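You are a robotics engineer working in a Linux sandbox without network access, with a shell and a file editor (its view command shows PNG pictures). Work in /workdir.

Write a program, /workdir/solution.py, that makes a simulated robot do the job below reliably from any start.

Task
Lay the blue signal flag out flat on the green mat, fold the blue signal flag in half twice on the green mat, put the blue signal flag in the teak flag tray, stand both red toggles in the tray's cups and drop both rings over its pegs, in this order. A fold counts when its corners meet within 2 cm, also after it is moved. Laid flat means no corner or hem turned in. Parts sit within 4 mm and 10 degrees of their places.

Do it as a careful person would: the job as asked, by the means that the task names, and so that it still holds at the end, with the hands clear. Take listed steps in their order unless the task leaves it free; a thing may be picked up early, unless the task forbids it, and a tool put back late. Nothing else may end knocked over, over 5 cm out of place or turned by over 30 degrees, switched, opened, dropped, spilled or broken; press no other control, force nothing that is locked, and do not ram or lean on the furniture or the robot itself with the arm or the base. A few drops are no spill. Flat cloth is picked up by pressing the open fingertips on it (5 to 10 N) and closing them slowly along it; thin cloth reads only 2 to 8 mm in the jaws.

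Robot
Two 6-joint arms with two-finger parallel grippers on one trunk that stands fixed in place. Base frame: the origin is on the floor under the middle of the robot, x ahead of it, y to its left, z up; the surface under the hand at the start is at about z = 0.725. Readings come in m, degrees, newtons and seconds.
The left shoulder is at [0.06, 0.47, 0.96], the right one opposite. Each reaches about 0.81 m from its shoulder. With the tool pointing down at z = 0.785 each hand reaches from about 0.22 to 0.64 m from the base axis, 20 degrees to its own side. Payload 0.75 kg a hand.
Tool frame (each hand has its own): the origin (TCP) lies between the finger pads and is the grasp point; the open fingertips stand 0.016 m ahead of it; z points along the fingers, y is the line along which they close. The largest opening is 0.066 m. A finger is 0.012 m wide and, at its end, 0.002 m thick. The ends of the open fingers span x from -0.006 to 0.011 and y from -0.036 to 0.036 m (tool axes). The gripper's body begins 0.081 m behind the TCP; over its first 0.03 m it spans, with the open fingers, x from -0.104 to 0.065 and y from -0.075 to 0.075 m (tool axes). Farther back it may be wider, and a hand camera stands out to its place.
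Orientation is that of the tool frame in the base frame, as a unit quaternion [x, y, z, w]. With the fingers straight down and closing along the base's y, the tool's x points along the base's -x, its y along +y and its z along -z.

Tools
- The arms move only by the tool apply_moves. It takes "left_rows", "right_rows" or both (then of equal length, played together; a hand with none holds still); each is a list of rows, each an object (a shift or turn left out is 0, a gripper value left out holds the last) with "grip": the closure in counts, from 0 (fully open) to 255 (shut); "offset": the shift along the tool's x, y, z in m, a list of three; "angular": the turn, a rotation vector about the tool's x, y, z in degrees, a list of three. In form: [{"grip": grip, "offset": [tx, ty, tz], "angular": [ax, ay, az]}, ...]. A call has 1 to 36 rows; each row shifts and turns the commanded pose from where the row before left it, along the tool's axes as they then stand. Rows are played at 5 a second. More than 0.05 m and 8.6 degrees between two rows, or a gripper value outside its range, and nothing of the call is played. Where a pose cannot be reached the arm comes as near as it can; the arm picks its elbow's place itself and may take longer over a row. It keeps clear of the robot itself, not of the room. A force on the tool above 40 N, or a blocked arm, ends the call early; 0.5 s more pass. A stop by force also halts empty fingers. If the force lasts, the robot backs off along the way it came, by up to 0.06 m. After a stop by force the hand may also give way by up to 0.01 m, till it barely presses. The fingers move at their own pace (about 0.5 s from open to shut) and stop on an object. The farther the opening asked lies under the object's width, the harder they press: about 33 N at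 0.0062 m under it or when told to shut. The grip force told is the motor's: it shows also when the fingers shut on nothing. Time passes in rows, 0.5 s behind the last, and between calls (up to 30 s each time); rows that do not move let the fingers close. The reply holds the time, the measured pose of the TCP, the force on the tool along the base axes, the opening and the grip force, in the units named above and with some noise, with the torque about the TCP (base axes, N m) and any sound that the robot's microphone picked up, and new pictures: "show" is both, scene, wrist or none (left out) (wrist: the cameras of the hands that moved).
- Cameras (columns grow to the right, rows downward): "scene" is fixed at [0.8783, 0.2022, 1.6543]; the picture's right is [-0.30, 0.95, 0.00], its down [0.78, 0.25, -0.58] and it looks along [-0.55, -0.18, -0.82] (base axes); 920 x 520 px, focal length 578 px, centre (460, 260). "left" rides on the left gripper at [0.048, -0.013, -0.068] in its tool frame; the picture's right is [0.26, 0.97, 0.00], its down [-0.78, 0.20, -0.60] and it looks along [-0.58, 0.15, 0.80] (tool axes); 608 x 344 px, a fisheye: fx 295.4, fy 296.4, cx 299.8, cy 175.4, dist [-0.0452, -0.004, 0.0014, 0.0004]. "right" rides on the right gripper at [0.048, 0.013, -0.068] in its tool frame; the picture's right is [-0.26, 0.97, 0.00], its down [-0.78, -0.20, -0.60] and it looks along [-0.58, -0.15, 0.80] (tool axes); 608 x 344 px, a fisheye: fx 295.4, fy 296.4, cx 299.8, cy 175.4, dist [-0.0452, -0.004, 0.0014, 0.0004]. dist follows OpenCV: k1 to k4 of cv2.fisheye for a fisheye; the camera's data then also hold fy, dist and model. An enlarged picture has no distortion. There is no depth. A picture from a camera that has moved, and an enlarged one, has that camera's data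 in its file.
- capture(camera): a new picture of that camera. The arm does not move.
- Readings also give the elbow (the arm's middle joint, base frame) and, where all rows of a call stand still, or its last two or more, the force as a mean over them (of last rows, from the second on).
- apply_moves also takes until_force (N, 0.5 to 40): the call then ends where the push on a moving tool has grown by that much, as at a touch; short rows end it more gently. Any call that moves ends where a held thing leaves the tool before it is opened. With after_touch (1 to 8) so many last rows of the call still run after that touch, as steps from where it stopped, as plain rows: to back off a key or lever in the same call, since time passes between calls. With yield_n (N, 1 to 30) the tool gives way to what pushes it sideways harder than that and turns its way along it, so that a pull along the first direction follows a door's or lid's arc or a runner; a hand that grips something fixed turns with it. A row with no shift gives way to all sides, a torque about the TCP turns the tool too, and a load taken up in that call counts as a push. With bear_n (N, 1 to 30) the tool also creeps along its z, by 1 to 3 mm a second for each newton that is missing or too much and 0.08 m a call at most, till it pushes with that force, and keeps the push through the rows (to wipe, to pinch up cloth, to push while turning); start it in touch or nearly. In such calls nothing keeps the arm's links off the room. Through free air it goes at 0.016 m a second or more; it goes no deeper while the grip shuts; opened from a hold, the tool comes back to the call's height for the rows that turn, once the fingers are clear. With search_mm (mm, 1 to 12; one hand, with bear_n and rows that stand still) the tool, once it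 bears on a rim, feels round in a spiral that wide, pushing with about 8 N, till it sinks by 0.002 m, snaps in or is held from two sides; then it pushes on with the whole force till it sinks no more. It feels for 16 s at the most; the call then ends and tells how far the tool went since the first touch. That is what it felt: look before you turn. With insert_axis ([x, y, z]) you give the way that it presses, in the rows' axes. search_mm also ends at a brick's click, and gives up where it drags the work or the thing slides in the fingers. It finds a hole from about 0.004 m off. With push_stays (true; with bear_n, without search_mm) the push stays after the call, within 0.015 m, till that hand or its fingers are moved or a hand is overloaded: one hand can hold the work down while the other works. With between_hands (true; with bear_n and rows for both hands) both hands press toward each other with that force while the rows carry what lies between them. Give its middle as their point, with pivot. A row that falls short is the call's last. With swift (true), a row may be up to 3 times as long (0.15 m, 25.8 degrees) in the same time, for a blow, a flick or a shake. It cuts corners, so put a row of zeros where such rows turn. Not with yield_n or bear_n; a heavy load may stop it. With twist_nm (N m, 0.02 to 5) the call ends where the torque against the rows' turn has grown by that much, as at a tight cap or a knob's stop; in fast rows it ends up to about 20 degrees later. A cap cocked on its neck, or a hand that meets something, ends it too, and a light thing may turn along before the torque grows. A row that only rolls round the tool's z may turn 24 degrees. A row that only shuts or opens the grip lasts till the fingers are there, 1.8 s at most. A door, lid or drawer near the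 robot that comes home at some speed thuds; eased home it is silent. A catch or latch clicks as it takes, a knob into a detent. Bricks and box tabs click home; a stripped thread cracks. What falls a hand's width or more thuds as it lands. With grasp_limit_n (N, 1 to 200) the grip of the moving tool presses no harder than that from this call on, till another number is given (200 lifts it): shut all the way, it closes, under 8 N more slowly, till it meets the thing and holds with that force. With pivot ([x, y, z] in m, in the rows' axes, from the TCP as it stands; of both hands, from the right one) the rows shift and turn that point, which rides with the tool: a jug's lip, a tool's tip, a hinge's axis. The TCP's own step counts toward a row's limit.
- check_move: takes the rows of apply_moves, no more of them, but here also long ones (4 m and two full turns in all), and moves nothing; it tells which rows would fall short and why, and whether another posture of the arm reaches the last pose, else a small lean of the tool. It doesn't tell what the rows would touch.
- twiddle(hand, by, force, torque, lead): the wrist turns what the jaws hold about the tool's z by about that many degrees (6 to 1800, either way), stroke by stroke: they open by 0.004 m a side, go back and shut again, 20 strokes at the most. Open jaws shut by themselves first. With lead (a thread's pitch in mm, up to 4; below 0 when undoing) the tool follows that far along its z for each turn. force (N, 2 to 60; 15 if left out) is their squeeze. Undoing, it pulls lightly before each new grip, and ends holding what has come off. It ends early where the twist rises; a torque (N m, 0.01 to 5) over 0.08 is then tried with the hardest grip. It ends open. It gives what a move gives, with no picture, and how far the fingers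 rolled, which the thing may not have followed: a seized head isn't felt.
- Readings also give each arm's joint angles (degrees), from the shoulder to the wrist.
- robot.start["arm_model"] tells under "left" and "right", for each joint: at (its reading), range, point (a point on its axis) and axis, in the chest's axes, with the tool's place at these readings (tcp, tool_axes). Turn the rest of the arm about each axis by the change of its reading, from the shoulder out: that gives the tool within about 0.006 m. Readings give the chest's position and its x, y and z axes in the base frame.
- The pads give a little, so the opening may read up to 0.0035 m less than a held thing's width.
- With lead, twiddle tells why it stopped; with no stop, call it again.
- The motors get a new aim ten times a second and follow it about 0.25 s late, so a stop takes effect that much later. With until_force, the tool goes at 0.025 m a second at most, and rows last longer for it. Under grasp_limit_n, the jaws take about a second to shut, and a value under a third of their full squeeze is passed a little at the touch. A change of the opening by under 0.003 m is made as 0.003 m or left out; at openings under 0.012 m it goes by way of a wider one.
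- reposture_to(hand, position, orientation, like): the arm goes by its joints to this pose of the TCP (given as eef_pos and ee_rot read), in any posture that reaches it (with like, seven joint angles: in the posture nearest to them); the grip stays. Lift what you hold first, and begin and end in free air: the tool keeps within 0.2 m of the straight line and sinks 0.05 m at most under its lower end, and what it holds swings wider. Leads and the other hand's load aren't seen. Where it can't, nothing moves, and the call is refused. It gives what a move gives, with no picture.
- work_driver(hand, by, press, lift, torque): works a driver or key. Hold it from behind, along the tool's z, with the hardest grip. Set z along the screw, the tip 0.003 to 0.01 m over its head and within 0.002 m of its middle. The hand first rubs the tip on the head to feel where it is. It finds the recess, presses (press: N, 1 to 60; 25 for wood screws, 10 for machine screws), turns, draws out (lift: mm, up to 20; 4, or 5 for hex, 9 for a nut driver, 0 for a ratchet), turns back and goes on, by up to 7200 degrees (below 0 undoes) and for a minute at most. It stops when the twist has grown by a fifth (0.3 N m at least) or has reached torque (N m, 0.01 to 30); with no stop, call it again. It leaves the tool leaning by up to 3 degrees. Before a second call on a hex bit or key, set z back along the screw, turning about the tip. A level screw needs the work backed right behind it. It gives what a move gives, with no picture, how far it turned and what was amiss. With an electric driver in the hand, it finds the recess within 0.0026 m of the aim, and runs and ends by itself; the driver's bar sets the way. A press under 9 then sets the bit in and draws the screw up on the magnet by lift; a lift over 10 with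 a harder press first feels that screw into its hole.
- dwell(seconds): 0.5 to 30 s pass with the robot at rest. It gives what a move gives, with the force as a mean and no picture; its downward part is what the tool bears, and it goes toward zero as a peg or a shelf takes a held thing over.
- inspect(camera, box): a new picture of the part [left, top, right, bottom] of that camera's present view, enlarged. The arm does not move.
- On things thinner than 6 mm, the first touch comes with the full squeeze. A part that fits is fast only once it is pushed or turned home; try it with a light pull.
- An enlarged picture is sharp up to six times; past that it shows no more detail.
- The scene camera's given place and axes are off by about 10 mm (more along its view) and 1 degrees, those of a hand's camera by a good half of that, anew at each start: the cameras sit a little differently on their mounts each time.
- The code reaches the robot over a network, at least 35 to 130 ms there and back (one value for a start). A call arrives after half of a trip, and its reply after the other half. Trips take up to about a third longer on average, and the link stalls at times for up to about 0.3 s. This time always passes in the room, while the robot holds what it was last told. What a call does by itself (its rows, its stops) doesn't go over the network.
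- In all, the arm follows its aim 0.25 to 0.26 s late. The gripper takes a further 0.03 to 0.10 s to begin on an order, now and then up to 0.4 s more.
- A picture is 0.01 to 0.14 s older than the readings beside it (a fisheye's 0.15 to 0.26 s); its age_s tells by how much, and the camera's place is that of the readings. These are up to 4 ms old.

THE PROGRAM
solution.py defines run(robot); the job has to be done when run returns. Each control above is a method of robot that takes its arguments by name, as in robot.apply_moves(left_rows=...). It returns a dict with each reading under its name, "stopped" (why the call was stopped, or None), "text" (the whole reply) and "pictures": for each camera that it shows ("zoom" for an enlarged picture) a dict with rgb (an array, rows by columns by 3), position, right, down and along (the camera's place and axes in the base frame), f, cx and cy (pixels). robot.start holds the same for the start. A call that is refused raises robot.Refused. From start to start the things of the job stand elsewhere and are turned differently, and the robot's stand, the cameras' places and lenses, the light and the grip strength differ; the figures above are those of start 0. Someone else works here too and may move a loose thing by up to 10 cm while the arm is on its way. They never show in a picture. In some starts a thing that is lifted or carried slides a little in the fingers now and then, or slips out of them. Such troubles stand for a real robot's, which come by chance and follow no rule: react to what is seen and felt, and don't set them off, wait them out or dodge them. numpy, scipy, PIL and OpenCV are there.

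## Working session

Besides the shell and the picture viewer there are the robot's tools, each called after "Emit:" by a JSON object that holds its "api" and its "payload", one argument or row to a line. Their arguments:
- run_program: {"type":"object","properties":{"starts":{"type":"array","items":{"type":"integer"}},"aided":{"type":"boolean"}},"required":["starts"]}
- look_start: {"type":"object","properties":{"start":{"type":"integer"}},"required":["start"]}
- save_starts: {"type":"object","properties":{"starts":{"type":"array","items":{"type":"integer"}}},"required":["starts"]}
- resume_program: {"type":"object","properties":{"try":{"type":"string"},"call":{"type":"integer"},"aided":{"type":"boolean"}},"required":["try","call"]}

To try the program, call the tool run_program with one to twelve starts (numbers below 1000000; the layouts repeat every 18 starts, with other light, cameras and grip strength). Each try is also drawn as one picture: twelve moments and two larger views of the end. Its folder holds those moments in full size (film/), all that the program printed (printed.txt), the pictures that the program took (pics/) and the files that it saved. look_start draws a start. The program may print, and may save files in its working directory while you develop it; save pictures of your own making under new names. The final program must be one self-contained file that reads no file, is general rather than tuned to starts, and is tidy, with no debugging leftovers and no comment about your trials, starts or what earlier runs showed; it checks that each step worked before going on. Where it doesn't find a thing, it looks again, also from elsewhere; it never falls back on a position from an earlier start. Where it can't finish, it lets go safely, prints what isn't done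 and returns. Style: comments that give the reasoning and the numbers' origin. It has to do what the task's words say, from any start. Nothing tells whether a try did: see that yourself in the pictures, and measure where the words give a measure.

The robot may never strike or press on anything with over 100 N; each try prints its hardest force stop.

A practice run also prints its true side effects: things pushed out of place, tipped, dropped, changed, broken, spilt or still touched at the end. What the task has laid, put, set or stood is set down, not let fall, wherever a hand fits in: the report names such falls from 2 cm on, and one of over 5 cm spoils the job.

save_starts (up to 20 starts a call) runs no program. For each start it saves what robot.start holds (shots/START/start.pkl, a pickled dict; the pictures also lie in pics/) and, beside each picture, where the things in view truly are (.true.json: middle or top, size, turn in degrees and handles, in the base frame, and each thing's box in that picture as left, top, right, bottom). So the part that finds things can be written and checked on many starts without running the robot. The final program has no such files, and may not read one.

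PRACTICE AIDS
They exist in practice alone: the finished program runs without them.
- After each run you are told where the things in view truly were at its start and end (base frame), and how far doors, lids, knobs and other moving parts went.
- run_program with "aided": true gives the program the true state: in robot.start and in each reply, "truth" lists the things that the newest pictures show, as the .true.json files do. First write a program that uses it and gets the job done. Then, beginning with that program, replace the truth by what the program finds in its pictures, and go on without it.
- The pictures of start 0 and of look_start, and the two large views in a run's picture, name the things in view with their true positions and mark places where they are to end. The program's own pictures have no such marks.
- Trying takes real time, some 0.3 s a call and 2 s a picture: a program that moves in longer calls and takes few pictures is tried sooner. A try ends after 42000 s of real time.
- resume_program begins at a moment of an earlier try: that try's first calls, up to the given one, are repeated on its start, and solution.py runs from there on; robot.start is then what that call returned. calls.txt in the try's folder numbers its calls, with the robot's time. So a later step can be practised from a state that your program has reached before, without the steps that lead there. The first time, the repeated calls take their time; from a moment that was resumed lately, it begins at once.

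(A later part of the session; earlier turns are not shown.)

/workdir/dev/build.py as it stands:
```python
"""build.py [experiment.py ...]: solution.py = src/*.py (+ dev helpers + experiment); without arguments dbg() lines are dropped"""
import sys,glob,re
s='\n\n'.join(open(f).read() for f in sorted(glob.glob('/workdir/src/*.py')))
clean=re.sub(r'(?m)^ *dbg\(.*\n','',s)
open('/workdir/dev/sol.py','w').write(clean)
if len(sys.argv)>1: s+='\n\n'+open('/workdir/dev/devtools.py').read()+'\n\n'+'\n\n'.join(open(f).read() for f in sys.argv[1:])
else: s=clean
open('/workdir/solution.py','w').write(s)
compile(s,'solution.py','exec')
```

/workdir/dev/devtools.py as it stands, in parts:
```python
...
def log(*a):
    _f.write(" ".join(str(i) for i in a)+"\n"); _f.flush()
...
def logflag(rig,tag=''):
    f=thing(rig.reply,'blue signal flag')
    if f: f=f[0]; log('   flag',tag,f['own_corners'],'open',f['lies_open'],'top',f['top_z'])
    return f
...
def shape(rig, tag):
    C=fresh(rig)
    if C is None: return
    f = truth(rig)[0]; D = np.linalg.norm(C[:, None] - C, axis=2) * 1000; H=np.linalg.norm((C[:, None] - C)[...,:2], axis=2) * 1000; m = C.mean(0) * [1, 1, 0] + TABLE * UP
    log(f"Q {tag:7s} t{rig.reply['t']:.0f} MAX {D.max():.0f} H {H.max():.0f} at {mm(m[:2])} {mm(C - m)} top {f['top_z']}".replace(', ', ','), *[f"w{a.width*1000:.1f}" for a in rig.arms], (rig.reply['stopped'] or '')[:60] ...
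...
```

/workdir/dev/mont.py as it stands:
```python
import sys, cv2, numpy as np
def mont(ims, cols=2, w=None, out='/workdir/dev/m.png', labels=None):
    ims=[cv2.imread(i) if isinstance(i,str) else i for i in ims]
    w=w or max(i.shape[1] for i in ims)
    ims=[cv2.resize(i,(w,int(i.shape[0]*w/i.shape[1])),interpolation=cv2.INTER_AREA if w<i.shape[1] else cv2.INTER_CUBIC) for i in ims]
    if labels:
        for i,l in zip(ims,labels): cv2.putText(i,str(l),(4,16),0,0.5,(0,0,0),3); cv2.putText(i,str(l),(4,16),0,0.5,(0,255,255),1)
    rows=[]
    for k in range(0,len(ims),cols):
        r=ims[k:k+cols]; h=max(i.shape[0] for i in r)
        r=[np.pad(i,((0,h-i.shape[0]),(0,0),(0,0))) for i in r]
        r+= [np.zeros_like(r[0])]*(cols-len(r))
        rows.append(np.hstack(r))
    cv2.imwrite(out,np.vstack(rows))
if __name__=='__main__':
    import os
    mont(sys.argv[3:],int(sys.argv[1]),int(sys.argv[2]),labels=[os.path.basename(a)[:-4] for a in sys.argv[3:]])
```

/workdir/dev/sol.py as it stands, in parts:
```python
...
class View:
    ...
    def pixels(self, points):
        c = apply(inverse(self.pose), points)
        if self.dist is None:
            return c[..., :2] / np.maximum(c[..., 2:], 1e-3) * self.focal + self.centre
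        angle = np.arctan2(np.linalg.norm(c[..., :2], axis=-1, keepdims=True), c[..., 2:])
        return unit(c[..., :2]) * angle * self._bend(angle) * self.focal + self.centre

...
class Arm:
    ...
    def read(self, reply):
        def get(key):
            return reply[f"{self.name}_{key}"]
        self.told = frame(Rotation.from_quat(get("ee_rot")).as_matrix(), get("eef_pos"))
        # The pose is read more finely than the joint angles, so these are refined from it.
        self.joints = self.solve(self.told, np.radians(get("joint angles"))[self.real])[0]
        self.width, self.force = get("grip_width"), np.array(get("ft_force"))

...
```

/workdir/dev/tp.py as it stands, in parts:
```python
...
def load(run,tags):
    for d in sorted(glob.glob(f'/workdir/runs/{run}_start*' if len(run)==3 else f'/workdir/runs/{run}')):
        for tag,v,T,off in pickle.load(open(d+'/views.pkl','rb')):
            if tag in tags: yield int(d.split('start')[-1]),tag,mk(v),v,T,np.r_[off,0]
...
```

```bash
cd /workdir; cat dev/tp.py; grep -h -E '   tips|squeeze|^Q (FOLD2|SQ)' runs/054_start{236,243,245,246,248}/log.txt | cut -c1-200
```

```text
import sys,glob,pickle,time,re,json; sys.path.insert(0,'/workdir/dev')
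from mont import mont
exec('\n\n'.join(open(f).read() for f in sorted(glob.glob('/workdir/src/*.py'))))
NOTE=[]
def dbg(kind,*a):
    if kind=='log': NOTE.append(' '.join(map(str,a)).replace('np.float64',''))
def note():
    s='; '.join(NOTE); NOTE.clear(); return s
def mk(d):
    v=View.__new__(View); v.rgb=d['rgb'].astype(np.float32); v.focal=d['focal']; v.centre=d['centre']; v.dist=d['dist']; v.pose=d['pose']; v.eye=v.pose[:3,3]; return v
np.set_printoptions(suppress=True,linewidth=200,precision=3)
def mm(x): return (np.asarray(x)*1000).round().astype(int).tolist()
def load(run,tags):
    for d in sorted(glob.glob(f'/workdir/runs/{run}_start*' if len(run)==3 else f'/workdir/runs/{run}')):
        for tag,v,T,off in pickle.load(open(d+'/views.pkl','rb')):
            if tag in tags: yield int(d.split('start')[-1]),tag,mk(v),v,T,np.r_[off,0]
def things(T,name,off): return [(np.array(t['centre'])+off,t) for t in T if t['name']==name]
Q FOLD2   t132 MAX 22 H 22 at [433,54] [[9,1,3],[-13,2,2],[1,-6,0],[4,2,13]] top 0.767 w25.0 w65.9 
   tips [[11, 1]] spread 0 way 33 near off [-9, -19] true [[9, 1], [-13, 2], [1, -6], [4, 2]]
   tips [[11, 5], [12, -5]] spread 11 way 12 near off [-9, -14] true [[11, -5], [-13, 6], [-1, -3], [4, 2]]
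Q FOLD2   t112 MAX 31 H 31 at [456,50] [[10,-5,4],[-14,15,6],[1,-3,1],[4,-8,11]] top 0.757 w25.0 w65.9 
   tips [[-14, 14], [11, -6]] spread 32 way 35 near off [-10, -27] true [[10, -5], [-14, 15], [1, -3], [4, -8]]
   squeeze 46 out 35 yaw -120 lean 10
Q SQ      t134 MAX 17 H 16 at [463,75] [[3,0,4],[-6,7,7],[3,-6,0],[1,-2,4]] top 0.756 w12.5 w65.9 
   tips [[-3, 6], [4, 0], [4, -6]] spread 14 way 35 near off [2, -10] true [[3, 0], [-6, 7], [3, -6], [1, -2]]
   squeeze 26 out 35 yaw -150 lean 10
Q SQ      t148 MAX 12 H 12 at [481,88] [[2,-1,2],[-5,7,2],[-1,-4,0],[3,-1,5]] top 0.757 w11.5 w65.9 
   tips [[-60, 43], [-6, 3], [3, -1]] spread 77 way 44 near off [-9, -6] true [[2, -1], [-5, 7], [-1, -4], [3, -1]]
   squeeze 66 out 44 yaw -125 lean 10
Q SQ      t166 MAX 17 H 16 at [479,129] [[5,-1,2],[-10,3,9],[2,-5,0],[4,2,2]] top 0.759 w11.8 w65.9 
   tips [[-40, 20], [-13, 14], [5, 2]] spread 49 way 66 near off [-7, -2] true [[5, -1], [-10, 3], [2, -5], [4, 2]]
   squeeze 55 out 66 yaw -112 lean 10
Q SQ      t183 MAX 28 H 28 at [482,162] [[-1,3,1],[-11,5,3],[13,-9,1],[-1,2,1]] top 0.759 w12.2 w65.9 
   tips [[-20, 14], [-11, 12], [0, 3], [13, -8]] spread 40 way 64 near off [-12, -1] true [[-1, 3], [-11, 5], [13, -9], [-1, 2]]
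   tips [[-34, 3], [-26, 2], [-20, 10], [4, -1]] spread 38 way 99 near off [-31, 0] true [[2, 2], [-13, -4], [4, 3], [5, -1]]
   squeeze 44 out 99 yaw 83 lean 10
Q SQ      t237 MAX 15 H 14 at [462,-308] [[-2,3,9],[-6,-3,15],[-1,3,6],[8,-3,11]] top 0.764 w65.9 w12.2 
   tips [[-20, 0], [-14, 8], [0, 1], [8, -4]] spread 28 way 94 near off [-7, -3] true [[-2, 3], [-6, -3], [-1, 3], [8, -3]]
   squeeze 34 out 94 yaw 81 lean 10
Q SQ      t254 MAX 12 H 11 at [464,-296] [[-1,2,7],[0,-3,13],[-5,2,6],[6,-1,9]] top 0.764 w65.9 w12.2 
   tips [[-12, 10], [6, -2]] spread 22 way 88 near off [-9, -1] true [[-1, 2], [0, -3], [-5, 2], [6, -1]]
   squeeze 28 out 88 yaw 57 lean 10
Q SQ      t269 MAX 9 H 7 at [463,-283] [[0,2,10],[-3,-2,13],[-2,0,8],[4,-1,8]] top 0.764 w65.9 w12.2 
   tips [[-16, 12], [-1, 0], [4, -2]] spread 24 way 85 near off [-1, 2] true [[0, 2], [-3, -2], [-2, 0], [4, -1]]
   squeeze 30 out 85 yaw 54 lean 10
Q SQ      t286 MAX 12 H 9 at [456,-267] [[2,2,11],[-4,-1,14],[-4,1,9],[6,-2,16]] top 0.763 w65.9 w12.2 
   tips NONE near [458, -266]
   tips NONE near [458, -266]
   tips NONE near [458, -266]
Q FOLD2   t101 MAX 51 H 51 at [462,40] [[20,-23,6],[-11,18,8],[-10,13,1],[0,-8,14]] top 0.753 w25.2 w65.9 
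   tips [[-11, 15], [17, -22]] spread 46 way 29 near off [-19, -25] true [[20, -23], [-11, 18], [-10, 13], [0, -8]]
   squeeze 59 out 29 yaw -135 lean 36
Q SQ      t128 MAX 51 H 51 at [462,40] [[20,-23,6],[-11,18,8],[-10,13,1],[0,-8,14]] top 0.753 w12.6 w65.9 
   tips [[-10, 15], [17, -23]] spread 46 way 28 near off [19, 8] true [[20, -23], [-11, 18], [-10, 13], [0, -8]]
   squeeze 52 out 28 yaw -145 lean 36
Q SQ      t158 MAX 51 H 51 at [462,40] [[20,-23,6],[-11,18,8],[-10,13,1],[0,-8,14]] top 0.753 w12.2 w65.9 
Q FOLD2   t100 MAX 33 H 32 at [443,42] [[21,-6,5],[-8,5,2],[-3,-3,0],[-9,4,11]] top 0.769 w25.0 w66.0 
   tips [[20, -7]] spread 0 way 22 near off [-2, -27] true [[21, -6], [-8, 5], [-3, -3], [-9, 4]]
   tips [[28, -4]] spread 0 way 19 near off [8, -29] true [[20, -10], [-9, 9], [-4, -1], [-8, 2]]
Q FOLD2   t106 MAX 27 H 25 at [487,-38] [[0,-6,7],[-4,15,11],[14,-3,2],[-10,-6,14]] top 0.764 w65.9 w25.3 
   tips [[-1, 17], [14, -3]] spread 25 way 36 near off [-8, 13] true [[0, -6], [-4, 15], [14, -3], [-10, -6]]
   squeeze 38 out 36 yaw 52 lean 10
Q SQ      t125 MAX 25 H 24 at [493,-31] [[-6,-6,15],[8,8,9],[10,2,0],[-13,-4,8]] top 0.763 w65.9 w12.3 
   tips [[10, 9]] spread 0 way 37 near off [7, 9] true [[-6, -6], [8, 8], [10, 2], [-13, -4]]
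   tips [[7, 14], [12, 4]] spread 12 way 56 near off [15, -27] true [[-2, -8], [4, 11], [11, 6], [-13, -8]]
```

```bash
cd /workdir; cat > /tmp/tv.py <<'E'
import sys
exec(open('/workdir/dev/tp.py').read())
run=sys.argv[1]; sel=sys.argv[2:]; out=[]; cnt={}
for st,tag,v,d,T,off in load(run,['tips']):
    if v.dist is not None: continue
    k=cnt[st]=cnt.get(st,-1)+1
    if sel and f'{st}:{k}' not in sel and not (f':{k}' in sel): continue
    f=[t for t in T if t['name']=='blue signal flag'][0]; C=np.array(f['own_corners'])+off
    im=np.clip(v.rgb[...,::-1],0,255).astype(np.uint8).copy()
    s=600/im.shape[1]; im=cv2.resize(im,None,fx=s,fy=s,interpolation=cv2.INTER_AREA)
    for i,p in enumerate(v.pixels(C)*s):
        cv2.circle(im,tuple(int(x) for x in p),2,(0,0,255),-1); cv2.putText(im,str(i),(int(p[0])+4,int(p[1])-4),0,0.45,(0,0,255),1)
    cv2.putText(im,f'{st}:{k} {d["who"]}',(5,15),0,0.5,(0,255,255),1); out.append(im)
H=max(i.shape[0] for i in out); out=[cv2.copyMakeBorder(i,0,H-i.shape[0],0,0,0) for i in out]
while len(out)%3: out.append(out[0]*0)
cv2.imwrite('/workdir/dev/m.png',np.vstack([np.hstack(out[i:i+3]) for i in range(0,len(out),3)]))
E
python3 /tmp/tv.py 054 :0 243:2
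```

```text
(no output)
```

View /workdir/dev/m.png

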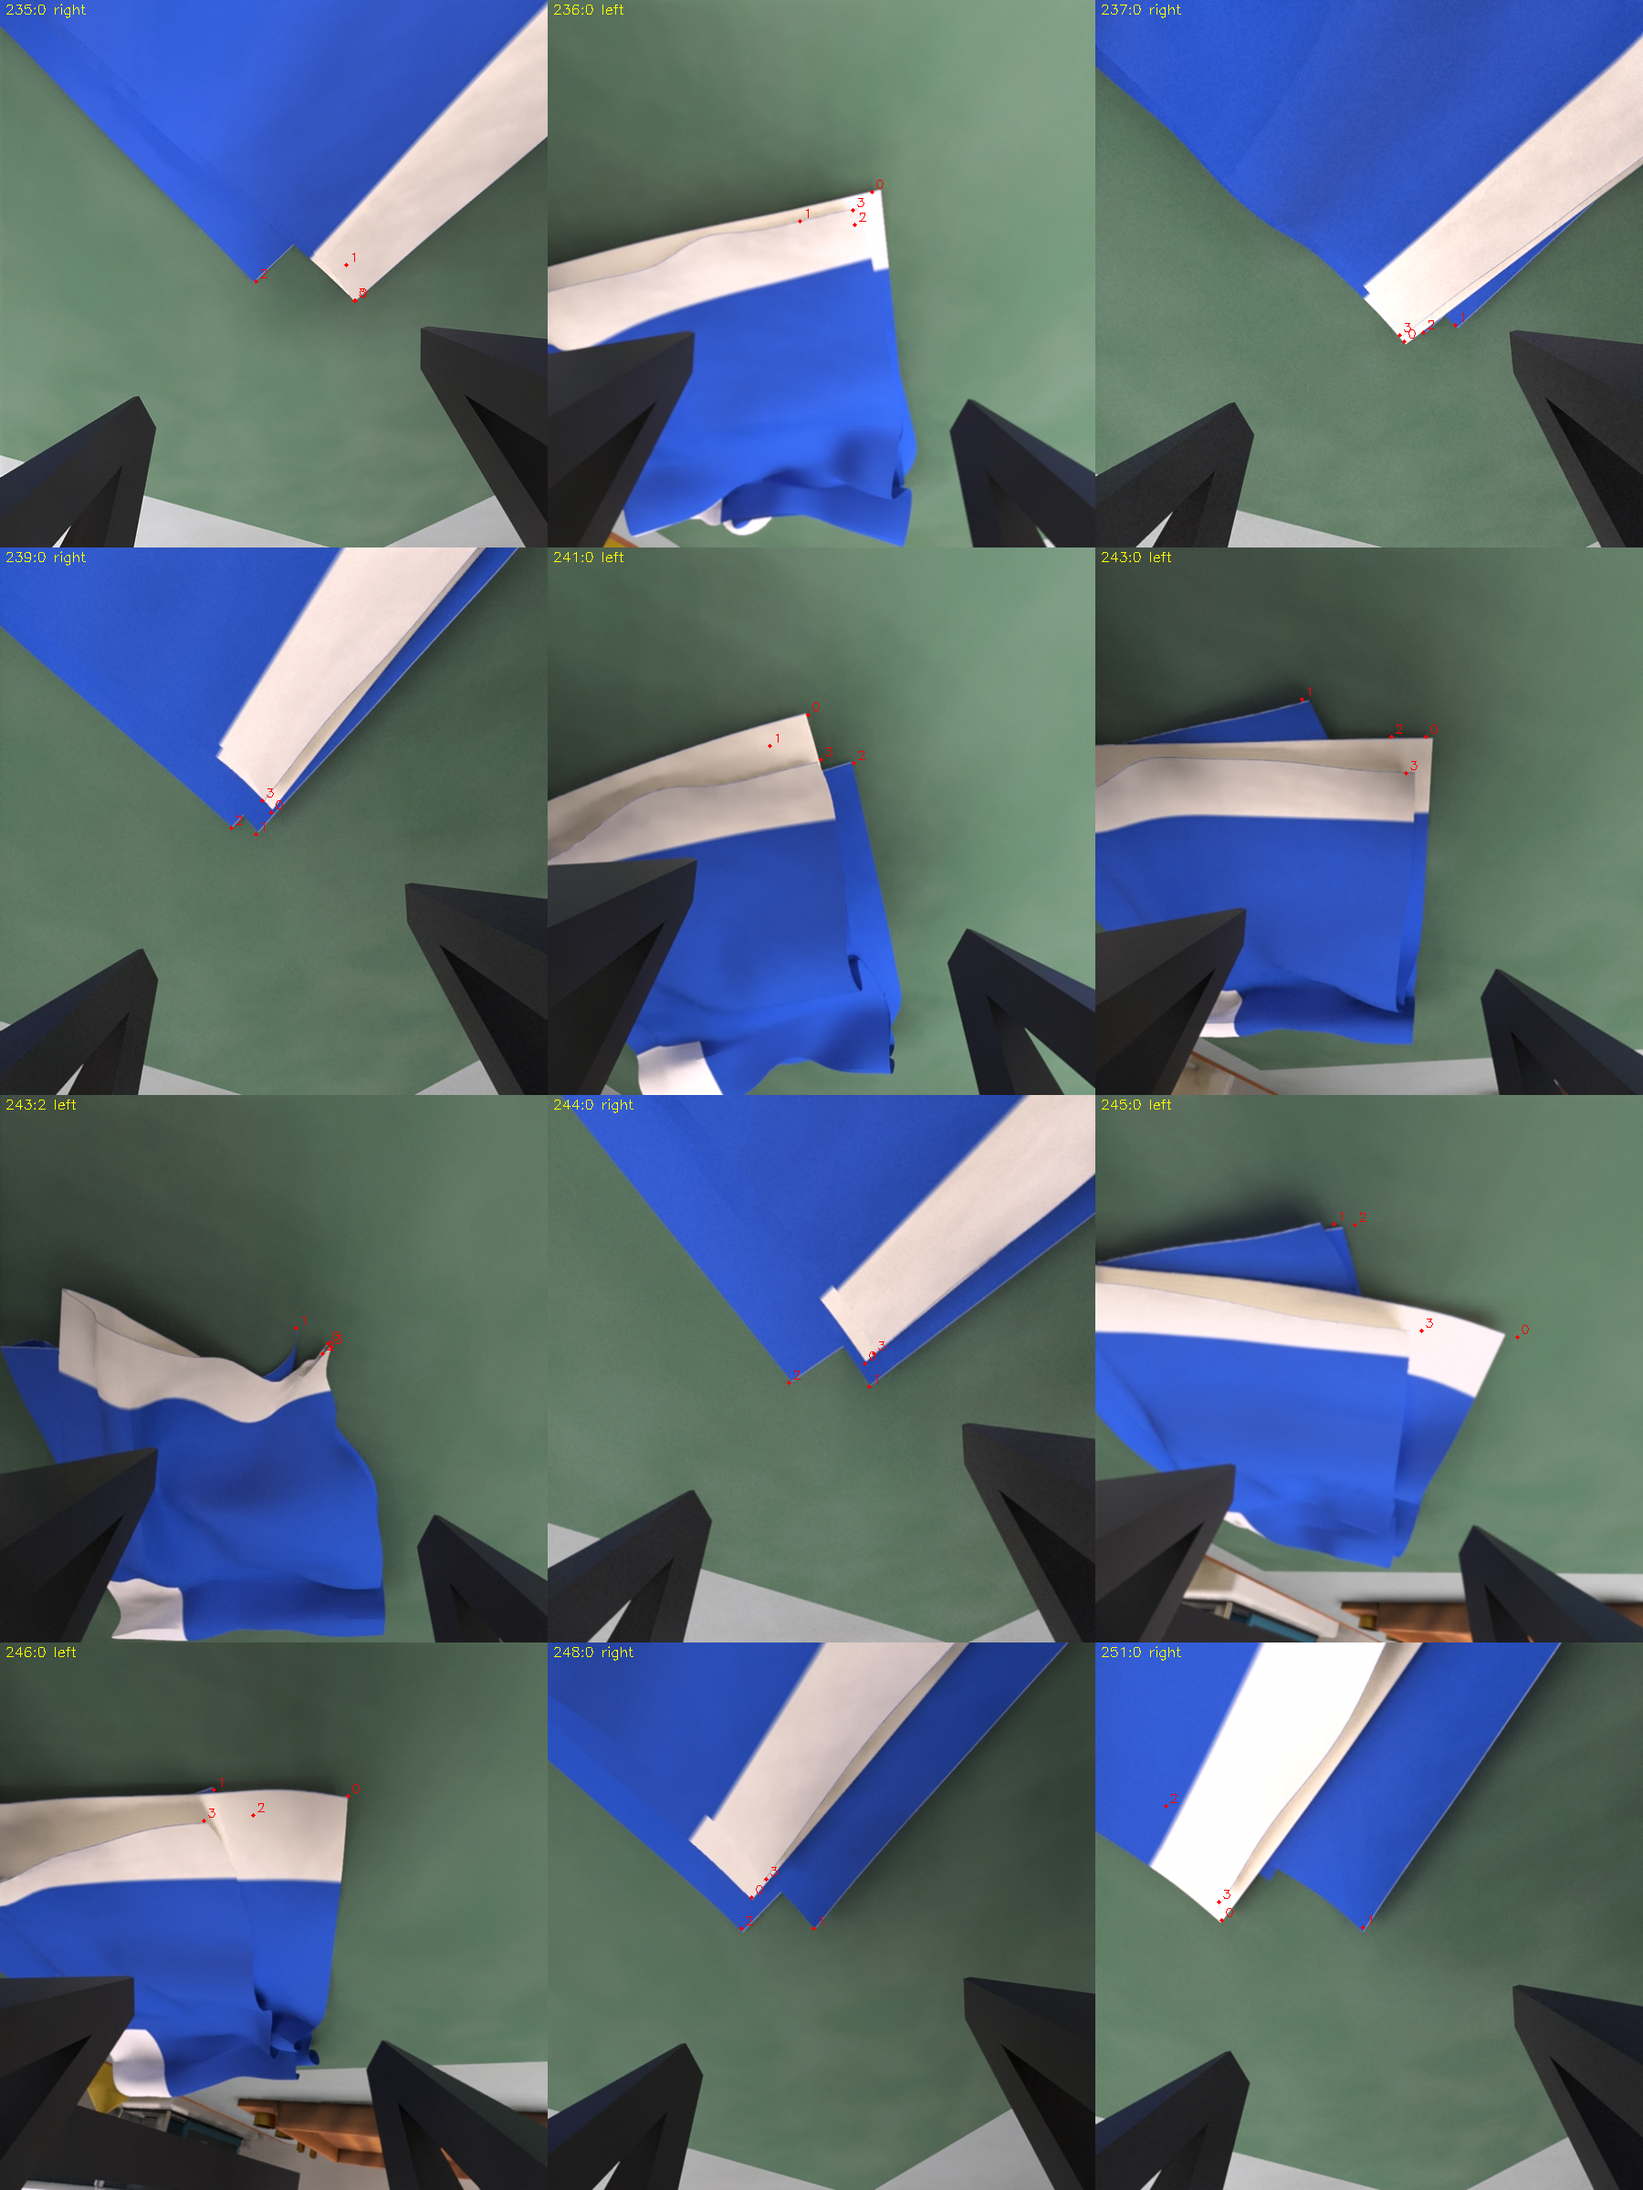

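```bash
cd /workdir; grep -h TRIAL runs/053_start*/log.txt | sort | awk '{a[$2]=a[$2]" "$3"/"$4} END{for(k in a)print k,a[k]}'; ls runs/053_start*/s*base_shut* runs/053_start*/s*two0_shut* | head -30; python3 dev/mont.py 4 450 $(ls runs/053_start*/s*base_shut* | head -8) $(ls runs/053_start*/s*two0_shut* | head -8)
```

```text
wiggle  0.0/0.0 1.8/1.8 2.2/2.2 2.2/2.2 2.2/2.2 2.2/2.2 2.3/2.3 2.6/2.6
base  2.0/2.0 2.0/2.0 2.0/2.0 2.1/2.1 2.2/2.2 2.2/2.2 2.6/2.6 2.8/2.8
two0  2.1/2.1 2.2/2.2 2.3/2.3 2.5/2.4 2.6/2.6 2.6/2.6 3.0/3.0 3.2/3.2
two35  0.0/0.0 2.0/2.0 2.2/2.2 2.2/2.2 2.3/2.3 2.3/2.3 2.3/2.3 2.5/2.5
soft  1.8/1.8 1.9/1.9 2.0/2.0 2.1/2.1 2.2/2.2 2.2/2.2 2.3/2.3 2.5/2.5
hard  0.0/0.0 0.0/0.0 1.8/1.8 2.2/2.2 2.2/2.2 2.3/2.1 2.3/2.3 2.6/2.3
runs/053_start235/s08_base_shut_l.jpg
runs/053_start235/s17_two0_shut_l.jpg
runs/053_start236/s11_two0_shut_r.jpg
runs/053_start239/s31_base_shut_l.jpg
runs/053_start241/s22_base_shut_r.jpg
runs/053_start241/s31_two0_shut_r.jpg
runs/053_start243/s17_base_shut_r.jpg
runs/053_start243/s26_two0_shut_r.jpg
runs/053_start244/s31_base_shut_l.jpg
runs/053_start245/s22_base_shut_r.jpg
runs/053_start245/s31_two0_shut_r.jpg
runs/053_start246/s15_base_shut_r.jpg
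runs/053_start246/s24_two0_shut_r.jpg
runs/053_start248/s08_base_shut_l.jpg
runs/053_start248/s17_two0_shut_l.jpg
runs/053_start249/s10_two0_shut_l.jpg
```

View /workdir/dev/m.png

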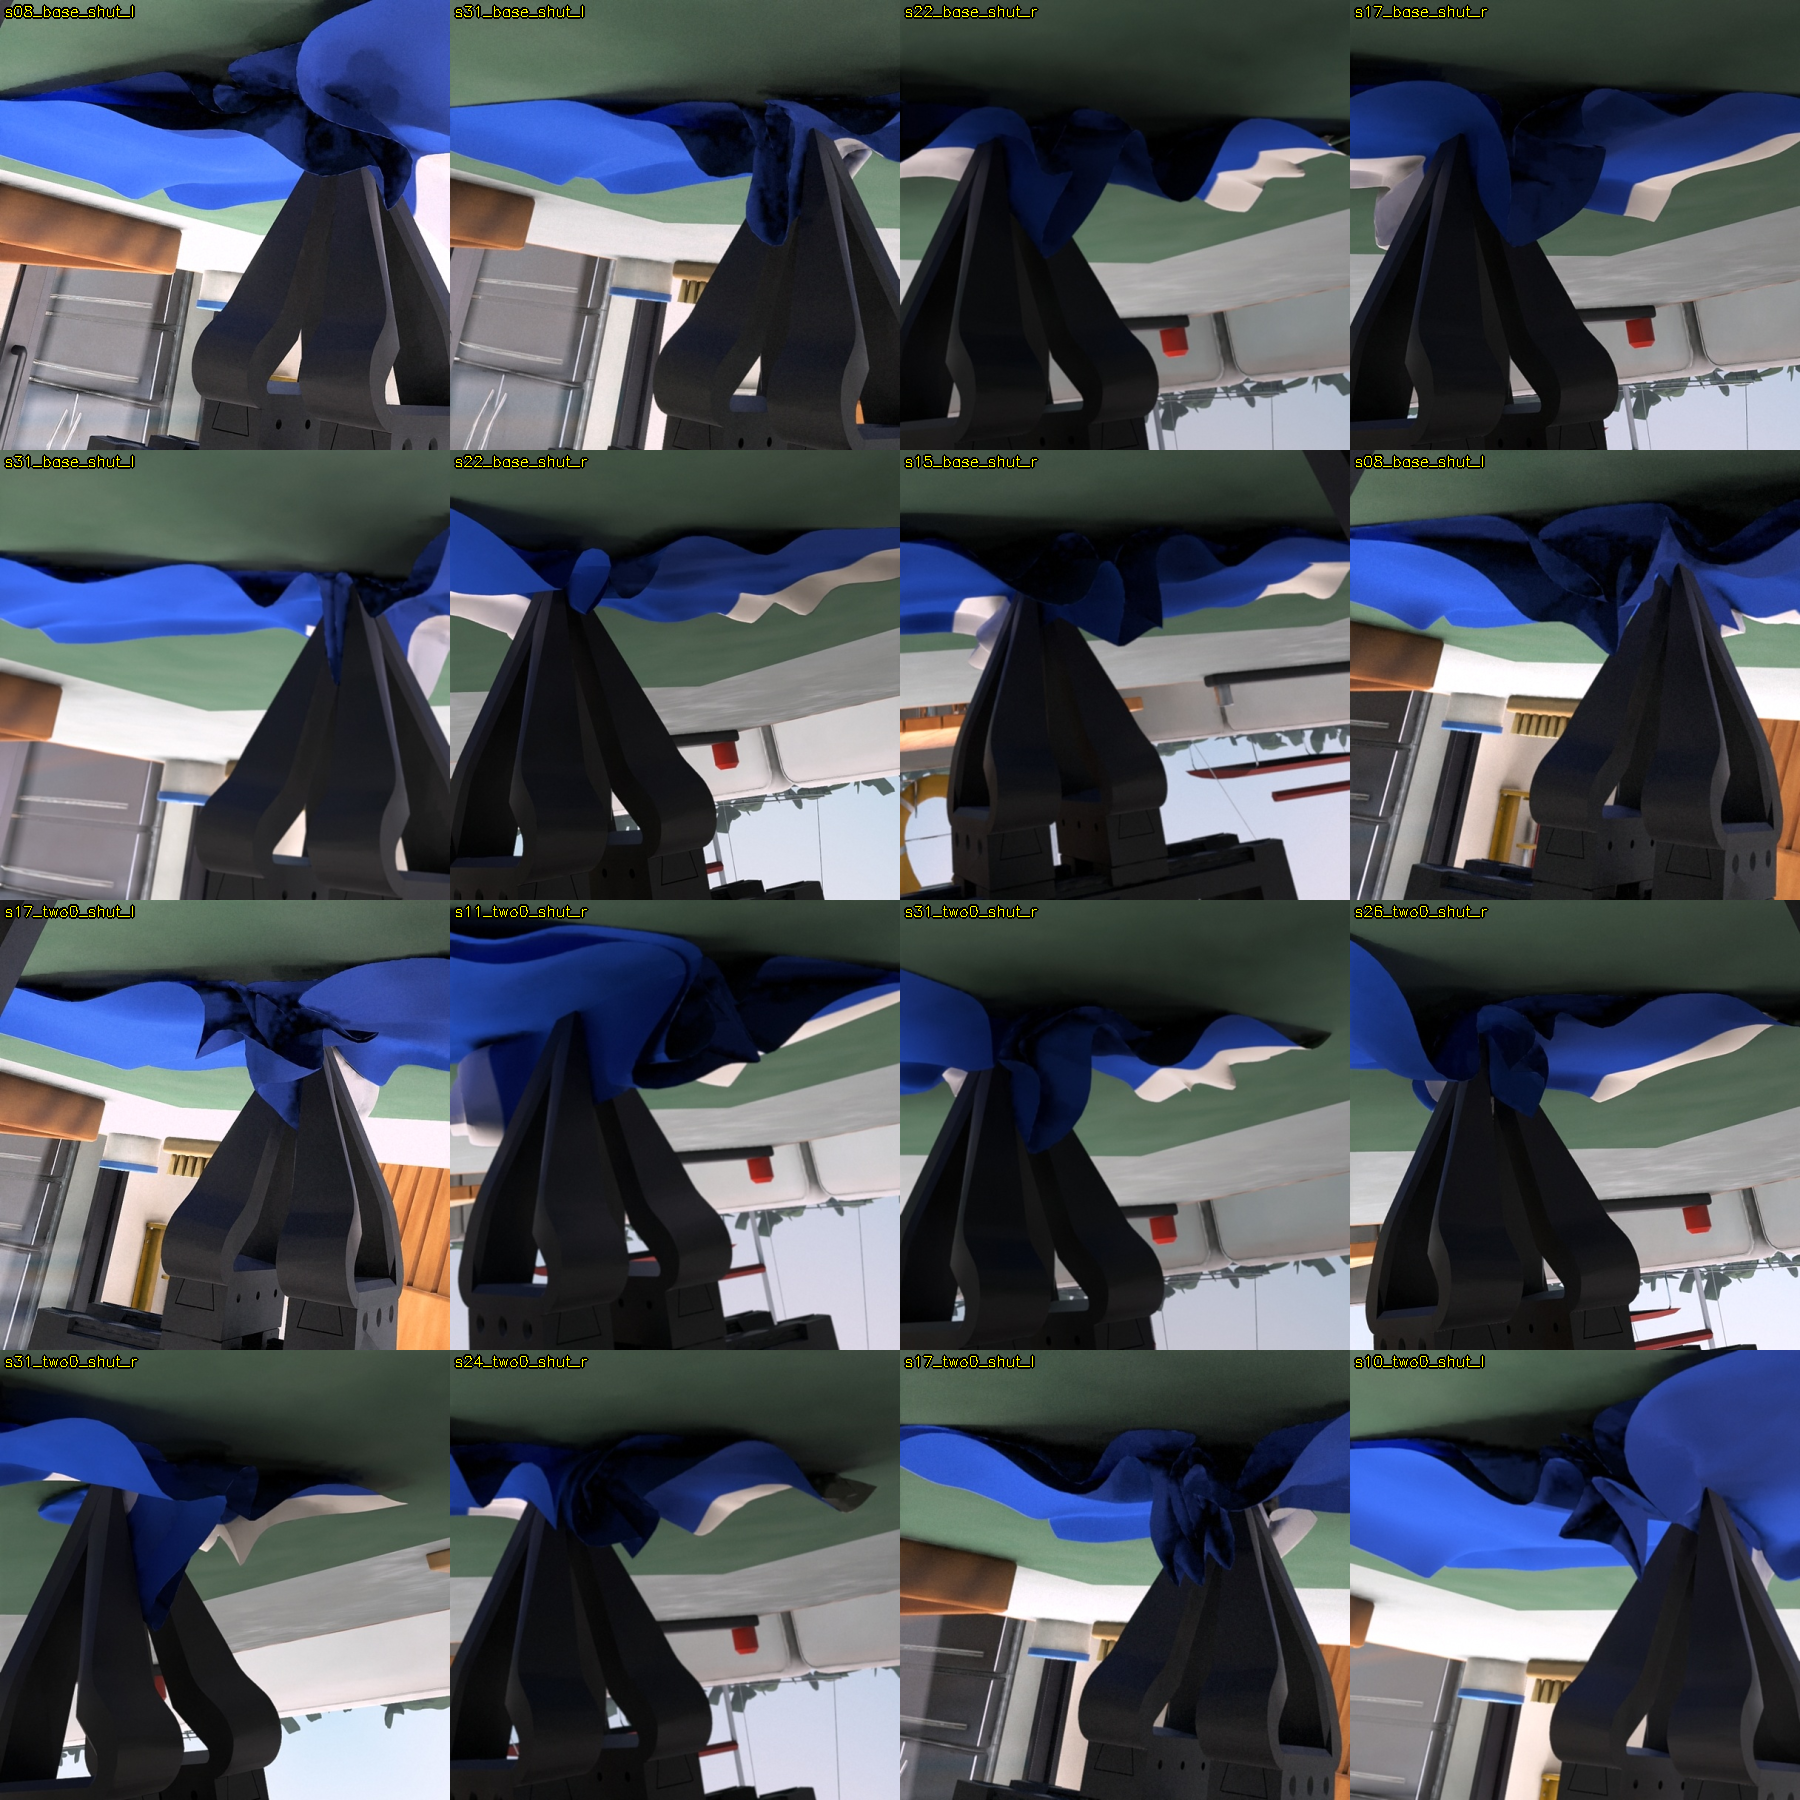

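```bash
cd /workdir; cat > dev/e_time.py <<'E'
def run(robot):
    log('T0',time.time())
    for _ in range(3): robot.dwell(seconds=2)
    log('T1',time.time())
E
python3 dev/build.py dev/e_time.py
```

```text
(no output)
```

Emit:
{"api": "run_program", "payload": {
  "starts": [235],
  "aided": true
}}

```text
start 235: the program ran to its end; ended at 8 s after 3 calls; force stops 0; side effects: none; picture: runs/055_start235/film.png
truly, at the start (base frame, m): blue signal flag middle [0.466, -0.03, 0.732], its own corners [[0.327, 0.091, 0.725], [0.318, -0.163, 0.736], [0.618, -0.155, 0.725], [0.622, 0.04, 0.727]], 63% lying open; green mat top [0.465, -0.045, 0.725], turned -90.0 degrees; teak flag tray inside top [0.512, -0.373, 0.731], turned -96.0 degrees; teak flag tray middle [0.487, -0.371, 0.741], turned -96.0 degrees; flag toggle middle [0.302, 0.32, 0.734], turned 84.0 degrees; halyard ring middle [0.382, 0.382, 0.728], turned -20.0 degrees; flag toggle middle [0.498, 0.3, 0.734], turned -92.0 degrees; halyard ring middle [0.351, 0.215, 0.737], turned 100.0 degrees; toggle board middle [0.394, 0.277, 0.733], turned -94.0 degrees
truly, at the end (base frame, m): blue signal flag middle [0.466, -0.03, 0.732], its own corners [[0.327, 0.091, 0.725], [0.318, -0.163, 0.736], [0.618, -0.155, 0.725], [0.622, 0.04, 0.727]], 63% lying open; green mat top [0.465, -0.045, 0.725], turned -90.0 degrees; teak flag tray inside top [0.512, -0.373, 0.731], turned -96.0 degrees; teak flag tray middle [0.487, -0.371, 0.741], turned -96.0 degrees; flag toggle middle [0.302, 0.32, 0.734], turned 84.0 degrees; halyard ring middle [0.382, 0.382, 0.728], turned -20.0 degrees; flag toggle middle [0.498, 0.3, 0.734], turned -92.0 degrees; halyard ring middle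 [0.351, 0.215, 0.737], turned 100.0 degrees; toggle board middle [0.394, 0.277, 0.733], turned -94.0 degrees
```

Emit:
{"api": "run_program", "payload": {
  "starts": [236],
  "aided": true
}}

```text
start 236: the program ran to its end; ended at 8 s after 3 calls; force stops 0; side effects: none; picture: runs/056_start236/film.png
truly, at the start (base frame, m): blue signal flag middle [0.416, 0.07, 0.732], its own corners [[0.277, 0.191, 0.725], [0.268, -0.063, 0.736], [0.568, -0.055, 0.725], [0.572, 0.14, 0.727]], 63% lying open; green mat top [0.415, 0.055, 0.725], turned -90.0 degrees; teak flag tray inside top [0.47, -0.278, 0.731], turned -106.0 degrees; teak flag tray middle [0.446, -0.271, 0.741], turned -106.0 degrees; flag toggle middle [0.272, 0.475, 0.747], turned -56.0 degrees; halyard ring middle [0.261, 0.421, 0.728], turned -168.0 degrees; flag toggle middle [0.381, 0.326, 0.756], turned -105.0 degrees; halyard ring middle [0.289, 0.363, 0.737], turned -153.0 degrees; toggle board middle [0.35, 0.385, 0.733], turned -90.0 degrees
truly, at the end (base frame, m): blue signal flag middle [0.416, 0.07, 0.732], its own corners [[0.277, 0.191, 0.725], [0.268, -0.063, 0.736], [0.568, -0.055, 0.725], [0.572, 0.14, 0.727]], 63% lying open; green mat top [0.415, 0.055, 0.725], turned -90.0 degrees; teak flag tray inside top [0.47, -0.278, 0.731], turned -106.0 degrees; teak flag tray middle [0.446, -0.271, 0.741], turned -106.0 degrees; flag toggle middle [0.272, 0.475, 0.747], turned -56.0 degrees; halyard ring middle [0.261, 0.421, 0.728], turned -168.0 degrees; flag toggle middle [0.381, 0.326, 0.756], turned -105.0 degrees; halyard ring middle [0.289, 0.363, 0.737], turned -153.0 degrees; toggle board middle [0.35, 0.385, 0.733], turned -90.0 degrees
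```

```bash
cd /workdir; cat runs/05[56]_start*/log.txt
```

```text
T0 1798588575.9565644
T1 1798588595.499331
T0 1798588669.6994736
T1 1798588686.5533683
```

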